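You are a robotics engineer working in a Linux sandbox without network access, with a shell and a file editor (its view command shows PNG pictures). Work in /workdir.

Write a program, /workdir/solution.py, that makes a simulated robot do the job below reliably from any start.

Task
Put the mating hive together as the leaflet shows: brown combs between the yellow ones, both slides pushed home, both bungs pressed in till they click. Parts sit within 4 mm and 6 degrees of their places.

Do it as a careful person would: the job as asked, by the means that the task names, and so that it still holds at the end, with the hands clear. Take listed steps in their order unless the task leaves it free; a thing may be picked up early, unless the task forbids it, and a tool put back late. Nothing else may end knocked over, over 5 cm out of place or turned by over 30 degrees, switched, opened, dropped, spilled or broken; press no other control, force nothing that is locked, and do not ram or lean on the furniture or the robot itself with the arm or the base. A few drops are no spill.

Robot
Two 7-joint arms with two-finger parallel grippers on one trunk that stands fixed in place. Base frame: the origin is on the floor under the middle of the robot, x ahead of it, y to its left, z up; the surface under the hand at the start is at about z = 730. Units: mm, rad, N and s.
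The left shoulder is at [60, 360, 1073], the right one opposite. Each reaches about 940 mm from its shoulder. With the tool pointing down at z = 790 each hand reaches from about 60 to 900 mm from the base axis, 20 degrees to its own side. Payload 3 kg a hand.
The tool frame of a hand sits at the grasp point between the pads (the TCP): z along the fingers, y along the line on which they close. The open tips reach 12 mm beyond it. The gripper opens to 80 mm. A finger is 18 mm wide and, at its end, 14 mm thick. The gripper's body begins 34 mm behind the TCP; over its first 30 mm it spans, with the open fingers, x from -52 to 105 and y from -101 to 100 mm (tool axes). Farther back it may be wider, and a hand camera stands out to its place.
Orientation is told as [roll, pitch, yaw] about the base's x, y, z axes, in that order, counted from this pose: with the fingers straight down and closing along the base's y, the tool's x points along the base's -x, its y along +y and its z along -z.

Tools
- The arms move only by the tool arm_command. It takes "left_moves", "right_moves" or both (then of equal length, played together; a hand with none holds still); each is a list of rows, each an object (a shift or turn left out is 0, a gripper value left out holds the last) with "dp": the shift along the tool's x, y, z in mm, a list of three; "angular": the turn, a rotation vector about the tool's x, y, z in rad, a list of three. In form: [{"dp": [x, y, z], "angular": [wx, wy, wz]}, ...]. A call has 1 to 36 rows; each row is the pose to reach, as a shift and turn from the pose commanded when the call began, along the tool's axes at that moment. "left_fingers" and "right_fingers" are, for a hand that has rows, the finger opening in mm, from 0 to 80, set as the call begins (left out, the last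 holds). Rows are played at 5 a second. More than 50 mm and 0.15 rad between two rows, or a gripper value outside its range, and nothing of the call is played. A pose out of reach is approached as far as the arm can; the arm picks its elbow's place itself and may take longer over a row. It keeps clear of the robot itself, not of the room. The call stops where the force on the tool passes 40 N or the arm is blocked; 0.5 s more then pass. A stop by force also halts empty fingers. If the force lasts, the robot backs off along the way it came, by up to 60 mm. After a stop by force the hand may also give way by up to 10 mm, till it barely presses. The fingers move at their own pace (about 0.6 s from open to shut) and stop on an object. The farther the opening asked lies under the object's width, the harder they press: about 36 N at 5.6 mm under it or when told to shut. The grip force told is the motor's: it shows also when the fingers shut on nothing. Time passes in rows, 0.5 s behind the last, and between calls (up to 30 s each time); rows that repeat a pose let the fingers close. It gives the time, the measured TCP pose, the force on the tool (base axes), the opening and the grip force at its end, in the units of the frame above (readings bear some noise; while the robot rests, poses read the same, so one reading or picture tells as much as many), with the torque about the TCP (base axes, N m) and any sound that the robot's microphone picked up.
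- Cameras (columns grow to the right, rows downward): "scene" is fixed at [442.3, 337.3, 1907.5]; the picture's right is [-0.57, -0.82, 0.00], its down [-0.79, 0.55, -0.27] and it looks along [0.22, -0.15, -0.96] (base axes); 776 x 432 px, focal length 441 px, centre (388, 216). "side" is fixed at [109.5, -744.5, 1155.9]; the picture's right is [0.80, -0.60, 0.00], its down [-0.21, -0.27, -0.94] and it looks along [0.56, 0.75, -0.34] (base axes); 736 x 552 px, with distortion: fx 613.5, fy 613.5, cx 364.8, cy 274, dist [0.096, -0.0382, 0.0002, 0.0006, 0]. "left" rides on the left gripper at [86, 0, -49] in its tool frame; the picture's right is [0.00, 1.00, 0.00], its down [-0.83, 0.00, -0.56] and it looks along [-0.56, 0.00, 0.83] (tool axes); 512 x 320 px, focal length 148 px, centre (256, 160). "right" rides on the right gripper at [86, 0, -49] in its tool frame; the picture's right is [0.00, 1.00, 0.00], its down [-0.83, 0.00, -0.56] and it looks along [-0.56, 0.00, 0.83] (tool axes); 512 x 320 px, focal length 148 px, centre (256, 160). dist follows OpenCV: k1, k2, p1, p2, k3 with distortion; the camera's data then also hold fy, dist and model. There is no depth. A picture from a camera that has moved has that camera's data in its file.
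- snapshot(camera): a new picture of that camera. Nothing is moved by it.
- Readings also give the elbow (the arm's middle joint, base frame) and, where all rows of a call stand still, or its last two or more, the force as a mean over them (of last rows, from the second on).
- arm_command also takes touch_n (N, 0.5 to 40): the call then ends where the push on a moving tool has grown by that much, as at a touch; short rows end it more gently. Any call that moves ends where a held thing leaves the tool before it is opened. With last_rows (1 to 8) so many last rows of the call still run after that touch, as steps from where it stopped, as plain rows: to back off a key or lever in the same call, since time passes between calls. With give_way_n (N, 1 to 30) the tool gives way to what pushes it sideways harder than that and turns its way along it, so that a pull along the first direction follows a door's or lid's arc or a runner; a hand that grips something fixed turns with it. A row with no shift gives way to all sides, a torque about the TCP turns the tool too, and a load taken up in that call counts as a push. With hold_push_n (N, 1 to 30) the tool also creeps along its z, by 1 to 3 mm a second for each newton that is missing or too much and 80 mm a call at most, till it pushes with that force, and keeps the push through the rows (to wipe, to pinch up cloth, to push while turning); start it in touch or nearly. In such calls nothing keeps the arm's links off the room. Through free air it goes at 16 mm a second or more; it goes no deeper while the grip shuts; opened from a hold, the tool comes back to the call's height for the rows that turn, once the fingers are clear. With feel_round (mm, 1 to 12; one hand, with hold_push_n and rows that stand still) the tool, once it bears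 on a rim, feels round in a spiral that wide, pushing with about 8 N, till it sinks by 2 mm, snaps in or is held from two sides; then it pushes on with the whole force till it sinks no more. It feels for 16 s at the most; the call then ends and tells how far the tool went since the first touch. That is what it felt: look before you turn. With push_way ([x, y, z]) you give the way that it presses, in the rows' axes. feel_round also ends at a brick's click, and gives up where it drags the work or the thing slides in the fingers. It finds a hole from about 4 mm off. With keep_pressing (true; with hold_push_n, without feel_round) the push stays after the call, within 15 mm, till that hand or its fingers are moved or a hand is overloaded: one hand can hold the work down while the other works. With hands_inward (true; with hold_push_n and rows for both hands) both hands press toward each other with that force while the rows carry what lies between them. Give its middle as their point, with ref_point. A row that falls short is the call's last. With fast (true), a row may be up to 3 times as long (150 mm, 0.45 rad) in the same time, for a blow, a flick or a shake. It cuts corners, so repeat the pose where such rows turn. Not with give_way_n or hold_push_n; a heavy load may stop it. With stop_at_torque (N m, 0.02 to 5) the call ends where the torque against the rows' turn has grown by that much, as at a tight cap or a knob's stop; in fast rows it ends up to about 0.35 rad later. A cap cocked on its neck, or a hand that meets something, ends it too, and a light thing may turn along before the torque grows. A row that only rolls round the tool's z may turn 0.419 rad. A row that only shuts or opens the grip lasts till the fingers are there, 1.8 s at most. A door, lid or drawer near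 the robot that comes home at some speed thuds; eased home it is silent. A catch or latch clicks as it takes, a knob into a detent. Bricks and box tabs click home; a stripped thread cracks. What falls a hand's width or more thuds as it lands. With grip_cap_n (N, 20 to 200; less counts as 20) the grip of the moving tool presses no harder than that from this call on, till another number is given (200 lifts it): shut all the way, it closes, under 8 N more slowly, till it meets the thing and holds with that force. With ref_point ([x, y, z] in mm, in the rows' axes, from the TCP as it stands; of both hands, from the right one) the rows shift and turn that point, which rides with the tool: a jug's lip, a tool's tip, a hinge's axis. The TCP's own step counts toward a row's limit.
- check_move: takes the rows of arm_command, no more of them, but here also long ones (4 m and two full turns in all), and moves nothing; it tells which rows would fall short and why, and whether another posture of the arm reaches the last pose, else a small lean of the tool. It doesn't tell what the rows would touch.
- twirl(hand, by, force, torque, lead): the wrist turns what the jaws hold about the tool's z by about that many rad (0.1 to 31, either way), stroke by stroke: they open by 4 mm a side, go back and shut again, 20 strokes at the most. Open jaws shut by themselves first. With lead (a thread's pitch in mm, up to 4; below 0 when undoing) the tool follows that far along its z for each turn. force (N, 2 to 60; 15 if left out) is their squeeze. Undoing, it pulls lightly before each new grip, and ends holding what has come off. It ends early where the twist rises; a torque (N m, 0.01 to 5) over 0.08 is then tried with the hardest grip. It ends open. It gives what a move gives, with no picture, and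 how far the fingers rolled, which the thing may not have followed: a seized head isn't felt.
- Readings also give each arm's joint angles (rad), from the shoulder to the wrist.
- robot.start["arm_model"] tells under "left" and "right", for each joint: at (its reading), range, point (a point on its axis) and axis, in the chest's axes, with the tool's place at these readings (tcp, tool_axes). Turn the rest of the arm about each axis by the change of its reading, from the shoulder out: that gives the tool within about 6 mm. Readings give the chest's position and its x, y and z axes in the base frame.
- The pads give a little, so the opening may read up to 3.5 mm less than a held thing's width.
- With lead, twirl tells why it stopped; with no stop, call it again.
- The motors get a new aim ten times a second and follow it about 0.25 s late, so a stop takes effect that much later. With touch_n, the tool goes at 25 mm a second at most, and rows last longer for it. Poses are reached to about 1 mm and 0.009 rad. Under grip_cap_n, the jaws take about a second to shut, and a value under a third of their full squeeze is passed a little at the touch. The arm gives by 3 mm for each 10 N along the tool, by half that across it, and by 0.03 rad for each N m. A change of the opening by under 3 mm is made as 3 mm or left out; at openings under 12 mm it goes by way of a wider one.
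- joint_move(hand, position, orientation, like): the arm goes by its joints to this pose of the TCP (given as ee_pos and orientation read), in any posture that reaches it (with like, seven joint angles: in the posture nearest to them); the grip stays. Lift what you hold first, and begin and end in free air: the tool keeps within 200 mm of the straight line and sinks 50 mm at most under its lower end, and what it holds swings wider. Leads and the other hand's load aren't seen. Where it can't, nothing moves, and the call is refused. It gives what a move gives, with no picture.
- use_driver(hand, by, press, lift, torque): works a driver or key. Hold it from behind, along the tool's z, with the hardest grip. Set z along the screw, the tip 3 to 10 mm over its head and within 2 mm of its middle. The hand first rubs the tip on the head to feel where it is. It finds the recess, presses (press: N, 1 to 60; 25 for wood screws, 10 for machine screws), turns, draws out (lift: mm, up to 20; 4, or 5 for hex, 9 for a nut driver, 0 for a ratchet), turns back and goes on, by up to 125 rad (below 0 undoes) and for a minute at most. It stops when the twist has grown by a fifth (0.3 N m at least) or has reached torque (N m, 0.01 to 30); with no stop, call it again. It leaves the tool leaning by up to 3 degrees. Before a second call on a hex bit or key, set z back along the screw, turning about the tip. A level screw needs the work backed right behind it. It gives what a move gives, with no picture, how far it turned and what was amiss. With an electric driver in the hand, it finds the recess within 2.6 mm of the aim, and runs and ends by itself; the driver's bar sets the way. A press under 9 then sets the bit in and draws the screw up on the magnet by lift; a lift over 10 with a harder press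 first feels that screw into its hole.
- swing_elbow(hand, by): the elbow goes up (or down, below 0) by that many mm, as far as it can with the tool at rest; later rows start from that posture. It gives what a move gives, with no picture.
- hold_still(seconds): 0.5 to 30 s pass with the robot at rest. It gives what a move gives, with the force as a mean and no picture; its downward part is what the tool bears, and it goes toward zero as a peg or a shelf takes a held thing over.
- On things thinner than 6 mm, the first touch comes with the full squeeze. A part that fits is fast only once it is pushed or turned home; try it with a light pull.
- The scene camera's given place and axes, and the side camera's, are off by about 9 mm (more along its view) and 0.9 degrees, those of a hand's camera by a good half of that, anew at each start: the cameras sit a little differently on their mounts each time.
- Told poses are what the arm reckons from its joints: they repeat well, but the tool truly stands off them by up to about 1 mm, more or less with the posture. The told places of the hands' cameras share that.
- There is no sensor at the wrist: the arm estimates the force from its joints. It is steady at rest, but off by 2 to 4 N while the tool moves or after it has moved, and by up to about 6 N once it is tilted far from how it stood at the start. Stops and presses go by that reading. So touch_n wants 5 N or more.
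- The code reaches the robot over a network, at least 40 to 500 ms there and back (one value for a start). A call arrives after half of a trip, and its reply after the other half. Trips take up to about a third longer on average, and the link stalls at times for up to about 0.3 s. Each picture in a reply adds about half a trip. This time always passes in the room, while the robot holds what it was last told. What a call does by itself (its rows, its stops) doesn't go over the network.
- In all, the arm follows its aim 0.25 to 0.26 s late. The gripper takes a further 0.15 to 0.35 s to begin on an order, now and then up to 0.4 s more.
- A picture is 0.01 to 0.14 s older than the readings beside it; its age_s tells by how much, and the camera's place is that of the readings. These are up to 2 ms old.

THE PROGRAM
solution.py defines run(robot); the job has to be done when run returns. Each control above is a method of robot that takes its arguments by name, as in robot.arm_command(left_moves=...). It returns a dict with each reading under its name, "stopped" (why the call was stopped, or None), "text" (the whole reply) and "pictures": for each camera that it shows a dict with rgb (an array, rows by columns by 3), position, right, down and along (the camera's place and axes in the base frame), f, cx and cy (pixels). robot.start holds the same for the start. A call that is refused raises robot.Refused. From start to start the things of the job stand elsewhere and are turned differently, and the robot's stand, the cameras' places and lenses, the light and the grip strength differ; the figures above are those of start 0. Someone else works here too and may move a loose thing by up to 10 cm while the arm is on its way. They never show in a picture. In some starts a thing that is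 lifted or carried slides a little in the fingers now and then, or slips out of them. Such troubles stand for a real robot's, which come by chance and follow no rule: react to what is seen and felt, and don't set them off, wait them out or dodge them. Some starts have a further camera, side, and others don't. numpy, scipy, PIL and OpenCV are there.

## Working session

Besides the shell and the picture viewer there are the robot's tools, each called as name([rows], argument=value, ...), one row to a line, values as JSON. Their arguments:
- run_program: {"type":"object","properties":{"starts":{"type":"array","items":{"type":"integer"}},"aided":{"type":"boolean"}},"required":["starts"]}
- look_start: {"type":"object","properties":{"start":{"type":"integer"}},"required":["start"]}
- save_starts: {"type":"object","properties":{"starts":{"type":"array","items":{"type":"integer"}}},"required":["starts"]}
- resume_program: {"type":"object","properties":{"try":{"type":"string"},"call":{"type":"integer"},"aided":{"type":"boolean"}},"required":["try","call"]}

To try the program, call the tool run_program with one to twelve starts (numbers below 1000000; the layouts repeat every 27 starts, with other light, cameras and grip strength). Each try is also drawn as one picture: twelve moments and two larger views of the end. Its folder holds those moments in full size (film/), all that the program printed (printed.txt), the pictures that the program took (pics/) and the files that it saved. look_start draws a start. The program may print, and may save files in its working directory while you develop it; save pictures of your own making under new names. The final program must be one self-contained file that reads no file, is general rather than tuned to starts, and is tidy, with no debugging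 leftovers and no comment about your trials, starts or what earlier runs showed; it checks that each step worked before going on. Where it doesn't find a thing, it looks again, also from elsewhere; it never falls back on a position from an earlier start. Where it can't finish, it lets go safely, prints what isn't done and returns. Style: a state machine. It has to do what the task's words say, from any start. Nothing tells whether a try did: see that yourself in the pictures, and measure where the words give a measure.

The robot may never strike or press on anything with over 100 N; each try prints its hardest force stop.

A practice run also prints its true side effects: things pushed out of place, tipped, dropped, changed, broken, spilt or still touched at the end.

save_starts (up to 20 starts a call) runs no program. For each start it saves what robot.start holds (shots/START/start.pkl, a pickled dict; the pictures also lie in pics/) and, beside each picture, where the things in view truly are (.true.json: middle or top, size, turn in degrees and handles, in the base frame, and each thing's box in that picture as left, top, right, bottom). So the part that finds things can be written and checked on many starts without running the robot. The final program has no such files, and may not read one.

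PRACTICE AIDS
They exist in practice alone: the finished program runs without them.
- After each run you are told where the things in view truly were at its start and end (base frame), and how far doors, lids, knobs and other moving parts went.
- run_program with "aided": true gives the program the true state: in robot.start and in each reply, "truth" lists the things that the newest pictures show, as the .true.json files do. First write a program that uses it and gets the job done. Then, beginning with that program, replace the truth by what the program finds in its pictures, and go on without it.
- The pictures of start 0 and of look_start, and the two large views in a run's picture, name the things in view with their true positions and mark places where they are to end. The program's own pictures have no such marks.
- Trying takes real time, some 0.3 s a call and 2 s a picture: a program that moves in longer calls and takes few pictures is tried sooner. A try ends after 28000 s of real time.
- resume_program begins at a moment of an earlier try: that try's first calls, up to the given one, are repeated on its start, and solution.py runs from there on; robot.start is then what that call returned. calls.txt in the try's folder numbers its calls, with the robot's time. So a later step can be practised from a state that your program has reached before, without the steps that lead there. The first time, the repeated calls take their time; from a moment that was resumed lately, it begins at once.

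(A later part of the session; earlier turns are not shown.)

```bash
cd /workdir && cat src/e_arm.py src/g_bench.py
```

```text
# ---------------------------------------------------------------- the arms

SIDE = {"left": 1, "right": -1}
OTHER = {"left": "right", "right": "left"}
UPPER_ARM, FOREARM, WRIST_OFFSET, HAND_LENGTH = 326.6, 392.8, 88.0, 207.0
FULL_STRETCH = 713.0
TWIST_RANGE = (-195.0, 105.0)
EASY_JOINTS = [0.0, -0.2, 0.0, 2.2, 0.0, 1.1, 0.0]


class Trouble(Exception):
    """A step didn't go as planned."""


def tool_pose(x, y, z, yaw=0.0, tilt=0.0):
    """Fingers down, turned by yaw, and tilted away from the hand camera's side."""
    return shift(x, y, z) @ turn("z", yaw) @ turn("y", -tilt) @ TOOL_DOWN


class Posture:
    """How an arm with its elbow up reaches a tool pose."""

    def __init__(self, hand, tool):
        self.hand, self.tool = hand, tool
        self.shoulder = np.array([60.0, 360.0 * SIDE[hand], 1073.0])
        z = tool[:3, 2]
        flange = tool[:3, 3] - HAND_LENGTH * z
        forearm = (flange - self.shoulder) * [1, 1, 0]
        for _ in range(5):
            link = forearm - (forearm @ z) * z
            self.link = link / (np.sqrt(link @ link) + 1e-9)
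            self.wrist = flange - WRIST_OFFSET * self.link
            line = self.wrist - self.shoulder
            self.stretch, level = np.sqrt(line @ line), np.hypot(line[0], line[1])
            cosine = (FOREARM ** 2 + self.stretch ** 2 - UPPER_ARM ** 2) / (2 * FOREARM * self.stretch)
            slope = np.arctan2(line[2], level) - np.arccos(min(cosine, 1))
            outward = line * [1, 1, 0] / level
            forearm = outward * np.cos(slope - 0.212) + UP * np.sin(slope - 0.212)
        self.elbow = self.wrist - FOREARM * (outward * np.cos(slope) + UP * np.sin(slope))
        self.bend = np.degrees(np.arccos(np.clip(forearm @ z, -1, 1)))
        lift = outward * -np.sin(slope - 0.212) + UP * np.cos(slope - 0.212)
        self.roll = np.degrees(np.arccos(np.clip(-unit(z - (z @ forearm) * forearm) @ lift, -1, 1)))
        turned = np.degrees(np.arctan2(-self.link @ tool[:3, 1], -self.link @ tool[:3, 0])) * SIDE[hand]
        self.twist = (turned + 225) % 360 - 225

    @property
    def feasible(self):
        return (330 < self.stretch < FULL_STRETCH and 8 < self.bend < 160 and self.roll < 95
                and TWIST_RANGE[0] < self.twist < TWIST_RANGE[1])

    @property
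    def strain(self):
        """Zero for an easy posture, about one next to a limit."""
        excess = [(self.stretch - 680) / 30, (35 - self.bend) / 25, (self.roll - 45) / 40,
                  (self.twist - 80) / 30, (-170 - self.twist) / 30]
        return float((np.maximum(excess, 0) ** 2).sum())

    def balls(self):
        """Centres and radii of balls that cover the wrist and the forearm."""
        flange = self.wrist + WRIST_OFFSET * self.link
        centres = [flange + self.tool[:3, 2] * k for k in (-30, 30, 85)] + list(np.linspace(self.wrist, self.elbow, 6))
        return np.array(centres), np.array([58, 58, 56, 85, 80, 72, 72, 72, 80])

    def twisted(self, twist):
        return self.tool @ turn("z", (self.twist - twist) * SIDE[self.hand])


def within_reach(hand, tool):
    """The pose, drawn in toward the shoulder if it is too far out."""
    for _ in range(2):
        posture = Posture(hand, tool)
        excess = max(posture.stretch - FULL_STRETCH + 2, 0)
        tool = shift(*(unit((posture.shoulder - posture.wrist) * [1, 1, 0]) * excess)) @ tool
    return tool


def sweep(hand, start, end, step=20.0):
    """Poses from start to end on a straight line, turning the way round that the wrist allows."""
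    twists = Posture(hand, start).twist, Posture(hand, end).twist
    axis = np.cross(start[:3, 2], end[:3, 2])
    tip = unit(axis) * np.arctan2(np.linalg.norm(axis), start[:3, 2] @ end[:3, 2])
    count = int(max(apart(start, end)[0] / step, abs(twists[1] - twists[0]) * 4 / step,
                    np.degrees(np.linalg.norm(tip)) * 4 / step)) + 1
    poses = []
    for share in np.arange(1, count) / count:
        tool = twist(np.r_[0, 0, 0, tip * share]) @ start
        tool[:3, 3] = start[:3, 3] + (end[:3, 3] - start[:3, 3]) * share
        poses.append(Posture(hand, within_reach(hand, tool)).twisted(twists[0] + (twists[1] - twists[0]) * share))
    return poses + [end]


def paced(start, poses, pace, spin):
    """Rows along a path of poses: at most pace mm and spin degrees each, eased at both ends."""
    path = [start] + list(poses)
    marks = np.cumsum([0] + [max(d / pace, a / spin, 1e-6) for d, a in map(apart, path, path[1:])])
    count = int(np.ceil(marks[-1] + min(marks[-1], 2.0)))
    speeds = np.minimum(np.minimum(np.arange(1, count + 1), np.arange(count, 0, -1)) / 3, 1)
    rows = []
    for mark in np.cumsum(speeds) / speeds.sum() * marks[-1]:
        k = min(max(np.searchsorted(marks, mark), 1), len(marks) - 1)
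        rows.append(between(path[k - 1], path[k], (mark - marks[k - 1]) / (marks[k] - marks[k - 1])))
    return rows


class Arms:
    """The robot's controls in terms of poses in the base frame."""

    def __init__(self, robot):
        self.robot, self.reply = robot, robot.start
        self.mounts = {camera: np.eye(4) for camera in HANDS + ("scene",)}
        self.aims = {hand: self.tool(hand) for hand in HANDS}
        self.clicks = 0

    def tool(self, hand):
        axes = Rotation.from_euler("xyz", self.reply[hand + "_orientation"]).as_matrix()
        return frame(self.reply[hand + "_ee_pos"], axes) @ TOOL_DOWN

    def opening(self, hand):
        return self.reply[hand + "_opening"]

    def wound_up(self, hand):
        """Whether the shoulder's joints have crept far round against each other."""
        return max(abs(self.reply[hand + "_joint angles"][k]) for k in (0, 2)) > 1.3

    def unwind(self, hand):
        try:
            self.reply = self.robot.joint_move(hand=hand, position=list(self.reply[hand + "_ee_pos"]), like=EASY_JOINTS,
                                               orientation=list(self.reply[hand + "_orientation"]))
        except self.robot.Refused:
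            return
        self.aims[hand] = self.tool(hand)

    def play(self, hand, rows, fingers=None, **options):
        """Plays rows of poses; gives the reason if the arm stopped on the way."""
        for first in range(0, len(rows), 36):
            batch = rows[first:first + 36]
            steps = [untwist(inverse(self.aims[hand]) @ row) for row in batch]
            order = {hand + "_moves": [{"dp": s[:3].tolist(), "angular": s[3:].tolist()} for s in steps]}
            if fingers is not None:
                order[hand + "_fingers"] = float(fingers)
            self.reply = self.robot.arm_command(**order, **options)
            self.clicks += any(line.startswith("heard") and ("snap" in line or "click" in line)
                               for line in self.reply["text"].splitlines())
            miss = max(apart(self.tool(hand), batch[-1]))
            stopped = self.reply["stopped"] or ("out of reach" if "out of reach" in self.reply["text"] and miss > 6 else None)
            # Rows count from the commanded pose, round which the joints' friction scatters the measured one.
            self.aims[hand] = between(batch[-1], self.tool(hand), 1.0 if stopped or miss > 3 else 0.3)
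            if stopped:
                return stopped
        return None

    def move(self, hand, *poses, pace=35.0, spin=6.0, **options):
        rows = paced(self.aims[hand], poses, pace, spin)
        return self.play(hand, rows + rows[-1:], **options)

    def travel(self, hand, *poses, **options):
        """A move through what should be free air."""
        stopped = self.move(hand, *poses, **options)
        if stopped:
            raise Trouble(f"the {hand} arm stopped: {stopped}")

    def fingers(self, hand, opening):
        """Sets the fingers, once more if a stop halted them; gives the opening reached."""
        for _ in range(3):
            if not self.play(hand, [self.aims[hand]] * 4, fingers=opening):
                break
        return self.opening(hand)

    def snapshot(self, camera):
        picture = self.robot.snapshot(camera=camera)["pictures"][camera]
        return View(camera, picture, self.mounts, {hand: self.tool(hand) for hand in HANDS},
                    {hand: self.opening(hand) for hand in HANDS})


# ----------------------------------------------------------------- the bench

# How a part may have slid or swung between the pads, in the tool's frame.
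SLIPS = ([shift(x, 0, z) for x, z in ((-4, 0), (4, 0), (-9, 0), (9, 0), (0, 5), (0, 10))]
         + [shift(z=z) @ turn("y", angle) for angle in (-16, -7, 7, 16) for z in (0, 5)])


class Lost(Exception):
    """A thing isn't where it was thought to be."""

    def __init__(self, thing):
        super().__init__(f"the {thing.kind} isn't where it was")
        self.thing = thing


def jolts(pose):
    """Shifts by which a thing at that pose may have been knocked aside."""
    ways = [apply(turn("z", yaw_of(pose) + angle), [1, 0, 0]) for angle in (0, 90, 180, 270)]
    return [shift(*way * distance) for way in ways for distance in (8, 16)]


def in_fingers(thing):
    """The prior for a held thing: it can slide and turn only in the plane of the pads."""
    return stiffness(thing.pose, (3, 0.8, 3), (1, 3, 0.8))


def untouched(thing):
    """The prior for a thing that has hardly moved, so that a poor view can't undo a good one."""
    return stiffness(thing.pose, (0.4, 0.4, 0.05), (0.03, 0.03, 0.2))


def gripped(pose, grip):
    """The pose in the tool's frame that a thing at that pose takes when the jaws shut on it."""
    slack = untwist(pose @ grip.pose) * [1, 0, 1, 0, 1, 0]
    return twist(slack) @ inverse(grip.pose)


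class Bench:
    """What is known of the things on the bench."""

    def __init__(self):
        self.things = []

    def all(self, kind):
        return [thing for thing in self.things if thing.kind == kind]

    @property
    def standing(self):
        return [thing for thing in self.things if not thing.hand]

    @property
    def held(self):
        return next((thing for thing in self.things if thing.hand and not thing.host), None)

    def relocate(self, thing, pose):
        """Puts a thing at that pose; what it carries goes along."""
        moved = pose @ inverse(thing.pose)
        for member in family(thing, self.things):
            member.pose = moved @ member.pose

    def hand_over(self, thing, pose, hand=None, host=None):
        """Notes that a thing, with what it carries, is now at that pose in a hand, or on a host or the bench."""
        self.relocate(thing, pose)
        thing.host, thing.rests = host, False
        for member in family(thing, self.things):
            member.hand = hand

    def _fit(self, thing, views, spans, starts, prior, favour=0.0):
        """Takes the best of the fits from these starting poses; the first one is favoured by that much."""
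        results = []
        for start in starts:
            self.relocate(thing, start)
            fit({thing: prior(thing)}, views, self.things, spans)
            results.append((thing.match + thing.weakest + favour * (not results), thing.match, thing.weakest, thing.pose))
            thing.pose = start
        _, thing.match, thing.weakest, pose = max(results, key=lambda result: result[0])
        self.relocate(thing, pose)

    def measure(self, thing, views, spans=(6, 3, 2), guesses=(), favour=0.0):
        """Corrects the pose of a standing thing from these views; raises Lost if they don't show it."""
        before = thing.pose
        if thing.rests and lean_of(before) < 5:
            before = on_table(*before[:2, 3], yaw_of(before))
        self._fit(thing, views, spans, [before, *guesses], loose, favour)
        if thing.weakest < 0.5 and not thing.host:
            self._fit(thing, views, spans, [thing.pose] + [nudge @ thing.pose for nudge in jolts(thing.pose)], loose)
        in_place = thing.match > 0.5 and max(apart(before, thing.pose)) < 2.5
        least = (0.27 if thing.host else 0.33 if in_place else 0.39) - 0.07 * thing.false_alarms
        if thing.weakest < least or thing.match < 0.25 < thing.seen / 40:
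            self.relocate(thing, before)
            raise Lost(thing)
        if thing.rests:
            self._has_stayed(thing, views, before, untouched)

    def _has_stayed(self, thing, views, before, prior):
        """Gives up a new fit for one close to the pose before, unless the new one is clearly better."""
        pose, match, weakest = thing.pose, thing.match, thing.weakest
        self._fit(thing, views, (2,), [before], prior)
        if (match - thing.match) / 2 + weakest - thing.weakest < 0.1:
            return True
        self.relocate(thing, pose)
        thing.match, thing.weakest = match, weakest
        return False

    def measure_held(self, thing, views, known=False):
        """Corrects the pose of a thing between the fingers; one that is known is changed only if it has slid."""
        before = thing.pose
        self._fit(thing, views, (5, 3, 2), [before], in_fingers)
        if thing.match < 0.6 or thing.weakest < 0.42:
            first, score = thing.pose, thing.match + thing.weakest
            self._fit(thing, views, (4, 2), [slip @ before for slip in SLIPS], in_fingers)
            if thing.match + thing.weakest < score + 0.1:
                self._fit(thing, views, (2,), [first], in_fingers)
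        if known and self._has_stayed(thing, views, before, lambda _: stiffness(before, 0.5, 0.5)):
            self.relocate(thing, before)

    def locate(self, thing, views, spans=(6, 3, 2), place=None):
        """Measures a thing after what it stands on, trying it also all along the last of its way into that place."""
        if thing.host:
            self.locate(thing.host, views, spans)
        guesses = [place.at(place.outward * out) for out in (0, 5, 10, 15)] if place else []
        if place and thing.kind in FRAMES:  # One that is in line with its notches has dropped into them.
            thing.pose, guesses[0] = guesses[0], thing.pose
        if thing.kind == "gate" and not (thing.host or thing.rests):  # From afar, its tab may have been overlooked.
            guesses = [thing.pose @ about([0, 0, 37], turn(axis, 180)) for axis in "xyz"]
        # A small part's height shows poorly from above, so it takes a clearly better fit to overrule the expected one.
        favour = 0.25 * bool(place and thing.kind not in ("floor", "crown"))
        self.measure(thing, views, (3, 2) if thing.host else spans, guesses, favour)

    def find_again(self, thing, views, radius, likely=()):
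        """Searches these views for a lost thing: in the likely places, and within that radius of where it was."""
        finder = Finder(views, without(self.standing, *family(thing, self.things)))
        likely = [Thing(thing.kind, thing.pose, thing.rests, thing.host)] + [
            Thing(thing.kind, place.at(), not place.host and lean_of(place.pose) < 1, place.host) for place in likely]
        found = finder.best(likely, (5, 3, 2))
        if not (found and found.weakest > 0.5):
            found = max(found, finder.find(thing.kind, np.r_[thing.middle[:2], radius]), key=credit)
        if not found or found.weakest < 0.4:
            return False
        flips = FLIPS if thing.kind in ("rack", "block", "crown") else FLIPS[:1]
        pose = min((found.pose @ flip for flip in flips), key=lambda pose: apart(pose, thing.pose)[1])
        thing.false_alarms = thing.false_alarms + 1 if np.linalg.norm(found.middle - thing.middle) < 4 else 0
        self.relocate(thing, pose)
        thing.rests, thing.host, thing.match, thing.weakest = found.rests, found.host, found.match, found.weakest
        return True
```

```bash
cd /workdir && cat src/f_plan.py
```

```text
# ------------------------------------------------------------------ planning

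Grip = namedtuple("Grip", "pose width opening cost")
Transfer = namedtuple("Transfer", "thing hand grip place track", defaults=[None])
Pull = namedtuple("Pull", "thing hand press way")
Push = namedtuple("Push", "thing hand poke")
FLIPS = (np.eye(4), HALF_TURN)
HOVER = 70.0
BENCH_EDGE = 545.0
TOPPLING_LEAN = 14.0


class Place:
    """Where a thing is to go: a pose on a host (or on the bench), and the way in as shifts from it.

    A plain number stands for a shift outward.  The catches are the stretches on which the thing could snag."""

    def __init__(self, host, pose, way=(10, 0), catches=(), outward=UP, leaning=False):
        self.host, self.pose, self.catches, self.leaning = host, pose, catches, leaning
        self.outward = np.array(outward, float)
        self.way = [self.outward * offset if np.isscalar(offset) else np.array(offset, float) for offset in way]

    def at(self, offset=(0, 0, 0)):
        return (self.host.pose if self.host else np.eye(4)) @ shift(*offset) @ self.pose

    def miss(self, pose):
        """How far out of this place a thing at that pose is, and how far to the side of the way in."""
        offset = (self.host.pose[:3, :3].T if self.host else np.eye(3)) @ (pose - self.at())[:3, 3]
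        return offset @ self.outward, offset - offset @ self.outward * self.outward


def present_place(thing):
    """The place in which a thing stands, for putting it back."""
    if not thing.host:
        return Place(None, thing.pose)
    way, catch = {"rack": (108, (9, 2)), "block": (30, (20, 14))}[thing.host.kind]
    return Place(thing.host, inverse(thing.host.pose) @ thing.pose, (way, 0), [catch])


def pinch(x, y, tip, yaw, tilt):
    """The tool pose that has the fingers' lowest corner at that height."""
    angle = np.radians(tilt)
    return tool_pose(x, y, tip + 12.6 * np.cos(angle) + 9.5 * abs(np.sin(angle)), yaw, tilt)


def poking(point, way, tool):
    """The pose, turned like tool, at which shut fingertips that come that way touch the point."""
    edge = apply(tool, [9.5 * np.clip(10 * tool[:3, 0] @ way, -1, 1), 0, 12])
    return shift(*(point - edge)) @ tool


def make_grips():
    def fan(x, y, tip, yaw, width, opening, tilts=(0, 10, 20, 30), cost=0.0):
        return [Grip(pinch(x, y, tip, yaw + side, way * tilt), width, opening, cost + 0.5 * (tilt / 30) ** 2)
                for tilt in tilts for way in (1, -1)[:1 + (tilt > 0)] for side in (0, 180)]

    def leaning(x, z, lean, width, opening, cost):
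        return [Grip(tool_pose(x, 0, z, 0, lean) @ flip, width, opening, cost) for flip in FLIPS]

    return {
        "body": [grip for y in (-62, 62) for x in (-88, -45, 0, 36, 90)
                 for grip in fan(x, y, 88, 0, 14, 36, (0, 15), abs(x) / 200)],
        "floor": [Grip(tool_pose(0, -24.5, 17, 90, tilt), 22.6, 45, (tilt - 22) / 20) for tilt in (22, 27)]
        + fan(0, -20.5, 4, 90, 22.6, 45, (0,), 1.0),
        "gate": [grip for lean in (5, 15, 25, 35, 45, 55, 70, 90, 110)
                 for grip in leaning(-18.5, 70 if lean < 30 else 67, lean, 15.2, 34, 0.5 * ((lean - 25) / 30) ** 2)]
        + [grip._replace(pose=turn("y", -90) @ grip.pose) for grip in fan(65.5, 0, 3.5, 90, 17, 34, (0, 12, 24, 34), 2)],
        "gate edges": [grip for x, z, opening in ((0, 58, 76), (0, 64, 68), (5, 28, 70)) for lean in range(-120, 30, 12)
                       for grip in leaning(x, z, lean, 59.6, opening, (76 - opening) / 20)],
        "grid": fan(0, 0, 82, 90, 3.8, 24),
        "feeder": fan(0, 0, 78, 0, 8, 30, (0, 8, 16, 24)),
        "comb": fan(0, 0, 77, 90, 16, 28, (0, 10, 20, 28, 35)) + fan(0, 0, 83, 90, 16, 22.5, cost=1.0),
        "foundation": fan(0, 0, 85.5, 90, 16, 28, (0, 10, 20, 28, 35)) + fan(0, 0, 85.5, 90, 16, 22.5, cost=1.0),
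        "crown": fan(0, 0, 8.5, 0, 14.6, 40) + fan(0, 0, 8.5, 90, 54, 78, cost=0.2),
        "bung": [grip for yaw in range(0, 180, 30) for grip in fan(0, 0, 10.5, yaw, 33.6, 56, (0, 15, 28))],
        "roof": fan(0, 0, 70, 0, 17.6, 42, (0, 10, 20, 30)),
    }


GRIPS = make_grips()
# Where shut fingertips can push a part home, in the axes of its host and from its origin, and at what cost.
POKES = {"floor": [(poking(np.array([x, y, z]), np.array([0, 1, 0]), tool_pose(0, 0, 0, 90 + yaw, tilt) @ flip),
                    abs(x) / 50 + abs(yaw) / 40 + abs(tilt - 28) / 30)
                   for x, y, z in ((0, -30.7, 11), (-50, -7.3, 9), (50, -7.3, 9))
                   for yaw in (0, -20, 20) for tilt in (16, 28, 36) for flip in FLIPS],
         "bung": [(poking(22.4 * UP, -UP, tool_pose(0, 0, 0, yaw, tilt)), abs(tilt) / 40)
                  for yaw in range(0, 360, 30) for tilt in (0, -15, 15, -28, 28)]}


def gap(one, pose, other, other_pose, limit):
    """The distance between two shapes, or the limit if they are farther apart."""
    relative = inverse(other_pose) @ pose
    if np.linalg.norm(apply(relative, one.middle) - other.middle) > one.radius + other.radius + limit:
        return limit
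    least = limit
    for source, target, T in ((one, other, relative), (other, one, inverse(relative))):
        points = apply(T, source.shell)
        points = points[((points > target.low - limit - 4) & (points < target.high + limit + 4)).all(1)]
        if not len(points):
            break
        least = min(least, target.distance(points).min())
    return least


def shape_clear(shape, pose, things, margin):
    return all(gap(shape, pose, thing.shape, thing.pose, margin) >= margin for thing in things)


def hand_clear(hand, tool, opening, things, margin=0.5):
    """Whether the fingers keep that margin from the bench and the things, and the rest of the arm a wider one."""
    for shape, pose in hand_bodies(tool, opening):
        room = margin if shape is FINGER else margin + 2.5
        if apply(pose, shape.corners)[:, 2].min() < TABLE + room or not shape_clear(shape, pose, things, room):
            return False
    centres, radii = Posture(hand, tool).balls()
    return all((thing.shape.distance(apply(inverse(thing.pose), centres)) > radii + margin).all()
               for thing in things if apply(thing.pose, thing.shape.corners)[:, 2].max() > (centres[:, 2] - radii).min())


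def effort(hand, *tools):
    """The worst strain in these poses; infinite if the arm can't take one of them."""
    worst = 0.0
    for tool in tools:
        posture = Posture(hand, tool)
        if not posture.feasible:
            return np.inf
        worst = max(worst, posture.strain)
    return worst


def winding(hand, start, end):
    """By how many degrees the wrist turns between two poses."""
    return abs(Posture(hand, end).twist - Posture(hand, start).twist)


def above(tool, height):
    """The pose from which a hand comes down to this one; a tilted hand goes the last bit along its fingers."""
    return shift(z=height) @ tool @ shift(z=-7 * (tool[2, 2] > -0.97))


def shaft_clear(hand, tool, opening, things):
    """Whether a hand can come down to this pose."""
    shaft = [tool] + [above(tool, z) for z in (2, 10, 20, 40, HOVER, 110)]
    return all(hand_clear(hand, pose, opening, things) for pose in shaft)


def letting_go(thing, grip):
    """The opening at which a hand lets go."""
    return grip.width + 4 if thing.kind in FRAMES else grip.opening


def family(thing, things):
    """A thing with all that it carries."""
    return [thing] + [member for guest in things if guest.host is thing for member in family(guest, things)]


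def without(things, *unwanted):
    return [thing for thing in things if thing not in unwanted]


class Planner:
    """Finds ways to move one thing, with all that it carries, among the others."""

    def __init__(self, thing, things):
        self.thing, self.grips = thing, GRIPS[thing.kind]
        self.shunned = [(hand, id(grip)) for hand, grip in thing.failed_grips]
        self.rest_angle = GATE_RESTS[0] if thing.kind == "gate" else 0
        self.members = family(thing, things)
        self.others = without(things, *self.members)

    def copies(self, pose):
        """The thing and its guests as they would stand with the thing at that pose."""
        moved, copies = pose @ inverse(self.thing.pose), {}
        for member in self.members:
            copies[member] = Thing(member.kind, moved @ member.pose, host=copies.get(member.host))
        return list(copies.values())

    def options(self, poses, among=None):
        """The hands and grips whose arm can hold the thing in all these poses, easiest first."""
        if among is None:
            among = [(1.5 * self.shunned.count((hand, id(grip))), hand, grip) for hand in HANDS for grip in self.grips]
        rated = [(max(cost, grip.cost + effort(hand, *(pose @ grip.pose for pose in poses))), hand, grip)
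                 for cost, hand, grip in among]
        return sorted((option for option in rated if option[0] < np.inf), key=lambda option: option[0])

    def takes(self, pose, among=None):
        return self.options([pose, shift(z=HOVER) @ pose], among)

    def puts(self, place, among=None):
        return self.options([place.at(offset) for offset in place.way], among)

    def can_take(self, hand, grip, pose):
        return shaft_clear(hand, pose @ grip.pose, grip.opening, self.others + self.copies(pose))

    def can_put(self, hand, grip, place):
        end = place.at(place.way[-1])
        falling = [Thing("gate", leaned(end, lean)) for lean in (30, 45, 60)] if place.leaning else []
        if self.thing.kind == "gate" and place.host and place.host.kind == "body" and (grip.pose @ CAMERA)[0, 3] > 0:
            return False  # The wall would hide the gate from the hand's camera.
        return (shaft_clear(hand, end @ grip.pose, letting_go(self.thing, grip), self.others + self.copies(end) + falling)
                and all(hand_clear(hand, place.at(offset) @ grip.pose, grip.width, self.others) for offset in place.way))

    def way_free(self, place):
        """Whether the thing itself has room on its way in."""
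        hive = place.host and (place.host.host or place.host)
        strangers = without(self.others, *family(hive, self.others)) if hive else self.others
        return all(shape_clear(member.shape, member.pose, strangers, 3 if place.host else 14)
                   for offset in place.way for member in self.copies(place.at(offset)))

    def beginnings(self):
        """The hands and grips that can take the thing from where it is."""
        return (option for option in self.takes(self.thing.pose) if self.can_take(*option[1:], self.thing.pose))

    def endings(self, places):
        """The hands and grips that can put the thing in one of these places."""
        return (option for place in places if self.way_free(place) for option in self.puts(place)
                if self.can_put(*option[1:], place))

    def direct(self, places, pose=None):
        """The easiest transfer with one grip to any of these places, or None."""
        pose = self.thing.pose if pose is None else pose
        takes = self.takes(pose)
        options = [(cost + winding(hand, pose @ grip.pose, place.at() @ grip.pose) / 300, hand, grip, place)
                   for place in places if self.way_free(place) for cost, hand, grip in self.puts(place, takes)]
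        for _, hand, grip, place in sorted(options, key=lambda option: option[0]):
            if self.can_take(hand, grip, pose) and self.can_put(hand, grip, place):
                return Transfer(self.thing, hand, grip, place)
        return None

    def rests(self, places):
        """Free poses on the bench from which one grip takes the thing to one of these places."""
        rest = resting(self.thing.kind, turn("y", self.rest_angle))
        endings = {(hand, id(grip)): (cost, hand, grip) for cost, hand, grip in self.endings(places[:4])
                   if (rest @ grip.pose)[2, 2] < -0.6}
        spots = sorted(itertools.product(range(590, 760, 30), range(-320, 321, 40)),
                       key=lambda spot: np.hypot(3 * (spot[0] - 600), spot[1]))
        for x, y in spots[:60] if endings else ():
            rated = []
            for yaw in range(0, 30 if self.thing.kind == "bung" else 360, 30):
                pose = on_table(x, y, yaw) @ rest
                if apply(pose, self.thing.shape.corners)[:, 0].min() > BENCH_EDGE and self.way_free(Place(None, pose)):
                    options = self.takes(pose, endings.values())[:4]
                    rated.append((next((cost for cost, hand, grip in options if self.can_take(hand, grip, pose)), 9), pose))
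            yield from (pose for cost, pose in sorted(rated, key=lambda pair: pair[0]) if cost < 1.8)

    def relay(self, places):
        """A transfer to a place on the bench from which the thing can be taken on, or None."""
        rest = turn("y", self.rest_angle)
        beginnings = [option for option in self.beginnings() if (rest @ option[2].pose)[2, 2] < -0.6]
        for pose in itertools.islice(self.rests(places), 40 if beginnings else 0):
            for _, hand, grip in self.puts(Place(None, pose), beginnings)[:6]:
                if self.can_put(hand, grip, Place(None, pose)):
                    return Transfer(self.thing, hand, grip, Place(None, pose))
        return None

    def push(self, place):
        """The easiest way to push the thing home in that place, or None."""
        seat = place.host.pose @ shift(*place.pose[:3, 3])
        start = shift(*(max(place.miss(self.thing.pose)[0], 0) + 9) * place.host.pose[:3, :3] @ place.outward) @ seat
        rated = [(cost + effort(hand, seat @ poke, above(start @ poke, 45)), hand, poke)
                 for hand in HANDS for poke, cost in POKES[self.thing.kind]]
        for cost, hand, poke in sorted(rated, key=lambda option: option[0]):
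            if (cost < np.inf and shaft_clear(hand, start @ poke, 0, self.others + [self.thing])
                    and hand_clear(hand, seat @ poke, 0, self.others)):
                return Push(self.thing, hand, inverse(place.host.pose) @ seat @ poke)
        return None

    def find(self, places):
        """The next move that brings the thing toward one of these places, or None."""
        last_resort = {"gate": self.turn_over, "roof": self.pull}.get(self.thing.kind, lambda _: None)
        return self.direct(places) or self.relay(places) or last_resort(places)

    def turn_over(self, places):
        """A move toward tipping the gate onto its back, held by its edges, when its tab can't be gripped as it is."""
        edges = Planner(self.thing, self.others + [self.thing])
        edges.grips, edges.rest_angle = GRIPS["gate edges"], GATE_RESTS[1]
        flats = itertools.islice(self.rests(places), 12 * any(edges.beginnings()))
        leans = [Place(None, leaned(flat, TOPPLING_LEAN), leaning=True) for flat in flats]
        return edges.direct(leans) or edges.relay(leans) if leans else None

    def pull(self, places):
        """How to press on the ridge of a roof that is out of reach and slide it nearer, or None."""
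        pose, pulls = self.thing.pose, []
        hand = "left" if pose[1, 3] > 0 else "right"
        shoulder = np.array([60, 360 * SIDE[hand], TABLE])
        for along in (0, -70, 70, -120, 120) if any(self.endings(places)) else ():
            point = apply(pose, [along, 0, self.thing.shape.high[2]])
            heading = np.degrees(np.arctan2(*(point - shoulder)[1::-1]))
            presses = (pinch(*point + 4 * UP, heading, tilt) for tilt in (0, 10, 20, 30, 38, 45))
            press = next((press for press in presses if effort(hand, press, shift(z=HOVER) @ press) < 1
                          and shaft_clear(hand, press, 0, self.others + [self.thing])), None)
            for angle in () if press is None else (0, 30, -30, 60, -60):
                step, moved = apply(turn("z", heading + angle), [-20, 0, 0]), pose
                for count in range(1, 9):
                    moved = towed(moved, along, step)
                    if not (shape_clear(self.thing.shape, moved, self.others, 12)
                            and hand_clear(hand, shift(*count * step) @ press, 0, self.others + self.copies(moved))):
                        break
                    pulls.append((count + abs(along) / 60, moved, Pull(self.thing, hand, press, count * step)))
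        for _, moved, pull in sorted(pulls, key=lambda option: option[0]):
            if self.direct(places, moved) and self.direct(places, shift(x=15) @ moved):
                return pull
        return min(pulls, key=lambda option: np.linalg.norm(option[1][:3, 3] - shoulder), default=[None])[-1]


def towed(pose, along, step, gyration=140.0):
    """Where a thing slides to when a point on its x axis is moved by that step."""
    forward, sideways, _ = pose[:3, :3].T @ step
    share = sideways / (along ** 2 + gyration ** 2)
    return pose @ shift(forward, share * gyration ** 2) @ turn("z", np.degrees(share * along))


def leaned(pose, lean):
    """The pose of a gate that has the same bottom edge on the bench and leans backward by that angle."""
    return on_table(*apply(pose, [2, 0, 0])[:2], yaw_of(pose @ turn("z", 90)) - 90) @ turn("y", lean) @ shift(x=-2)


def route(hand, start, end, opening, things, load=None):
    """A path up from start, across and down to end that is clear, for a load (in the tool's frame) too."""
    def free(tool):
        return ((load is None or shape_clear(load.shape, tool @ load.pose, things, 8))
                and Posture(hand, tool).stretch < FULL_STRETCH + 2 and hand_clear(hand, tool, opening, things, 8))

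    level = max(start[2, 3], end[2, 3])
    for rise in range(0, 260, 20):
        ends = [within_reach(hand, shift(z=level + rise - pose[2, 3]) @ pose) for pose in (start, end)]
        line = [ends[0]] + sweep(hand, *ends)
        for bulge in (0, 45, 90)[:1 + 2 * (len(line) > 6)]:
            path = [shift(x=-bulge * np.sin(np.pi * k / (len(line) - 1))) @ tool for k, tool in enumerate(line)]
            if all(free(path[k]) for k in np.argsort(np.arange(len(path)) * 0.618 % 1)):
                return path + [end]
    return None


def awkwardness(x, y, yaw, step):
    """How badly the body stands for that step.  The slides need room in front of it, the rest wants it near."""
    depth = x - (815 if step.kind in ("floor", "gate") else 730)
    return (depth / 45) ** 2 + ((y + 15) / 60) ** 2 + (wrap(yaw + 90) / 20) ** 2


class Stands:
    """Where on the bench the body can be slid to, and by which way."""

    GRID = np.stack(np.meshgrid(np.arange(700, 1001, 10), np.arange(-260, 201, 10), np.arange(-180, 180, 5), indexing="ij"), -1)

    def __init__(self, body, things):
        self.body, self.planner, self.nodes = body, Planner(body, things), self.GRID.reshape(-1, 3)
        self.room = self._room()
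        toll = 1 + (np.maximum(24 - self.room, 0) / 6) ** 3 + np.maximum(self.nodes[:, 0] - 890, 0) / 15
        index, links = np.arange(len(self.nodes)).reshape(self.GRID.shape[:3]), []
        for step in list(itertools.product((-1, 0, 1), repeat=3))[:13]:
            a, b = index.ravel(), np.roll(index, step, (0, 1, 2)).ravel()
            near = (abs(self.nodes[a, :2] - self.nodes[b, :2]) <= 10).all(1)
            links.append(np.c_[a, b, np.linalg.norm(step) * (toll[a] + toll[b]) / 2][near])
        a, b, length = np.vstack(links).T
        self.here = np.r_[body.pose[:2, 3], yaw_of(body.pose)]
        start = np.argmin(np.hypot(*(self.nodes[:, :2] - self.here[:2]).T) + abs(wrap(self.nodes[:, 2] - self.here[2])))
        graph = csr_matrix((length, (a.astype(int), b.astype(int))), shape=(len(toll), len(toll)))
        self.cost, self.previous = dijkstra(graph, False, start, return_predecessors=True)

    def _room(self):
        """For each stand, the distance between the body's outline and the nearest other thing."""
        def cells(points):
            return np.clip((points[..., :2] - (400, -800)) / 2, 0, 799).round().astype(np.int32)

        free = np.ones((800, 800), np.uint8)
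        for thing in self.planner.others:
            cv2.fillConvexPoly(free, cv2.convexHull(cells(apply(thing.pose, thing.shape.corners))), 0)
        distance = 2 * (cv2.distanceTransform(free, cv2.DIST_L2, 5) - cv2.distanceTransform(1 - free, cv2.DIST_L2, 5))
        outline = np.vstack([apply(member.pose, member.shape.edge_points[::3]) for member in self.planner.copies(np.eye(4))])
        outline = outline[(outline[:, 2] < 20) & ((abs(outline[:, :2]) > (135, 68)).any(1))]
        room = np.zeros(self.GRID.shape[:3])
        for k, yaw in enumerate(self.GRID[0, 0, :, 2]):
            where = cells(self.GRID[:, :, k, None, :2] + apply(turn("z", yaw), outline)[:, :2])
            room[:, :, k] = distance[where[..., 1], where[..., 0]].min(-1)
        return room.ravel()

    def suits(self, node, step, part, direct):
        """Whether the step can be done with the body there, or a little off that stand."""
        for slack in ((3, 0, 0), (-3, 3, 0), (-3, -3, 0)):
            copies = self.planner.copies(on_table(*self.nodes[node] + slack))
            things = self.planner.others + copies
            if any(copy.kind == "floor" and not Planner(copy, things).push(leaflet()[0].places(copies[0])[0]) for copy in copies):
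                return False
            mover, places = Planner(part, things), step.places(next(copy for copy in copies if copy.kind == step.host))
            if part not in self.planner.members and not (mover.direct(places) if direct else mover.find(places)):
                return False
        return True

    def better(self, step, part, gain=-np.inf):
        """The first drag toward a stand that suits the step and is by that gain less awkward, or None."""
        rating = awkwardness(*self.nodes.T, step)
        allowed = (self.room > 9) & (self.cost > 0) & (abs(self.nodes[:, 2] + 90) <= 20) & (rating < awkwardness(*self.here, step) - gain)
        goals = np.flatnonzero(allowed)
        goals = goals[np.argsort((rating + self.cost / 40 + np.maximum(20 - self.room, 0) / 10)[goals])]
        goal = next(itertools.chain((node for node in goals[:900] if self.suits(node, step, part, True)),
                                    (node for node in goals[:900:23] if self.suits(node, step, part, False))), None)
        return None if goal is None else self._drag(self._path(goal))

    def _path(self, node):
        nodes = [node]
        while self.previous[nodes[-1]] >= 0:
            nodes.append(self.previous[nodes[-1]])
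        stands = np.vstack([self.here] + [self.nodes[k] for k in (nodes[:-1] or nodes)[::-1]])
        stands[:, 2] = np.unwrap(stands[:, 2], period=360)
        for _ in range(3):
            stands[1:-1] = (stands[:-2] + stands[1:-1] + stands[2:]) / 3
        return [on_table(*stand) for stand in stands]

    def _drag(self, path):
        """The grip that takes the body farthest along the path."""
        planner, rated = self.planner, []
        for _, hand, grip in planner.takes(path[0]):
            strains = list(itertools.takewhile(lambda strain: strain < 1.3, (effort(hand, pose @ grip.pose) for pose in path)))
            if len(strains) > 1:
                rated.append((grip.cost + max(strains) - len(strains) - 3 * (len(strains) == len(path)), len(strains), hand, grip))
        for _, count, hand, grip in sorted(rated, key=lambda option: option[0]):
            if (planner.can_take(hand, grip, path[0]) and planner.can_take(hand, grip, path[count - 1])
                    and all(hand_clear(hand, pose @ grip.pose, grip.width, planner.others, 5) for pose in path[:count:2])):
                return Transfer(self.body, hand, grip, Place(None, path[count - 1]), path[1:count])
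        return None


# ---------------------------------------------------------------- the leaflet

class Step:
    """One part's place in the hive, and how far the work on it has come."""

    def __init__(self, name, kind, seat, way, *catches, host="body", outward=UP):
        self.name, self.kind, self.seat, self.way, self.catches = name, kind, seat, way, catches
        self.host, self.outward = host, outward
        self.thing, self.done, self.clicked = None, False, False
        self.plans = self.pushes = self.setbacks = 0

    def places(self, host):
        turns = {"floor": (0,), "gate": (0,), "bung": range(0, 360, 30)}.get(self.kind, (0, 180))
        return [Place(host, self.seat @ turn("z", angle), self.way, self.catches, self.outward) for angle in turns]

    def place(self):
        """The place that the step's part is nearest to."""
        return min(self.places(self.thing.host), key=lambda place: apart(place.at(), self.thing.pose)[1])

    def misses(self):
        """How far the part is out of its place, to the side of it, and turned from it."""
        if not (self.thing and self.thing.host and self.thing.host.kind == self.host):
            return np.inf, np.inf, np.inf
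        place, pose = self.place(), self.thing.pose
        out, aside = place.miss(pose)
        return out, np.linalg.norm(aside), lean_of(pose) if self.kind == "bung" else apart(place.at(), pose)[1]

    def entered(self):
        """Whether the part only wants a push."""
        out, aside, angle = self.misses()
        return self.kind in POKES and out < self.catches[-1][0] + 3 and aside < 5 and angle < 12

    def accept(self):
        """Notes the step as done.  All but the crown board is held in place more exactly than it can be measured."""
        self.done = True
        if self.kind != "crown":
            self.thing.pose = self.place().at()

    def seated(self, slack=0.0):
        """Whether the part is in its place; a bung must have clicked, or be right down after the hardest pushes."""
        out, aside, angle = self.misses()
        if self.kind == "bung":
            return (self.clicked or self.pushes > 2 and out < 1.2) and max(abs(out), aside) < 5
        return (-4 < out - slack < (1.8 if self.kind == "floor" else 3.0) and angle < 5.5
                and aside - slack < (2.2 if self.kind == "crown" else 3.3))


def leaflet():
    return ([Step("floor slide", "floor", shift(0, -69, 8.7), [(0, -134, 25), 134, 70, 14], (128, 119), outward=(0, -1, 0)),
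             Step("entrance slide", "gate", shift(-139, 0, 16.5), [(-10, 0, 66), 62, 0], (53, 47)),
             Step("queen grid", "grid", shift(GROOVE, 0, 17), [120, 0], (94, 87)),
             Step("feeder", "feeder", shift(95.5, 0, 17), [120, 0], (108, 90))]
            + [Step(f"brown comb {k}", "comb", shift(NOTCHES[k], 0, 29), [108, 0], (14, 2)) for k in (2, 1, 3)]
            + [Step("yellow frame by the grid", "foundation", shift(NOTCHES[4], 0, 29), [108, 7.5], (14, 8)),
               Step("yellow frame by the entrance", "foundation", shift(NOTCHES[0], 0, 29), [108, 11.5], (14, 12)),
               Step("crown board", "crown", shift(0, 0, 125), [20, 0], (3, 2))]
            + [Step(f"bung {k + 1}", "bung", shift(x, 0, 0), [22, 0], (7, 5), host="crown") for k, x in enumerate(HOLES)]
            + [Step("roof", "roof", shift(0, 0, 111.5), [52, 0], (22, 17), (14, 9))])
```

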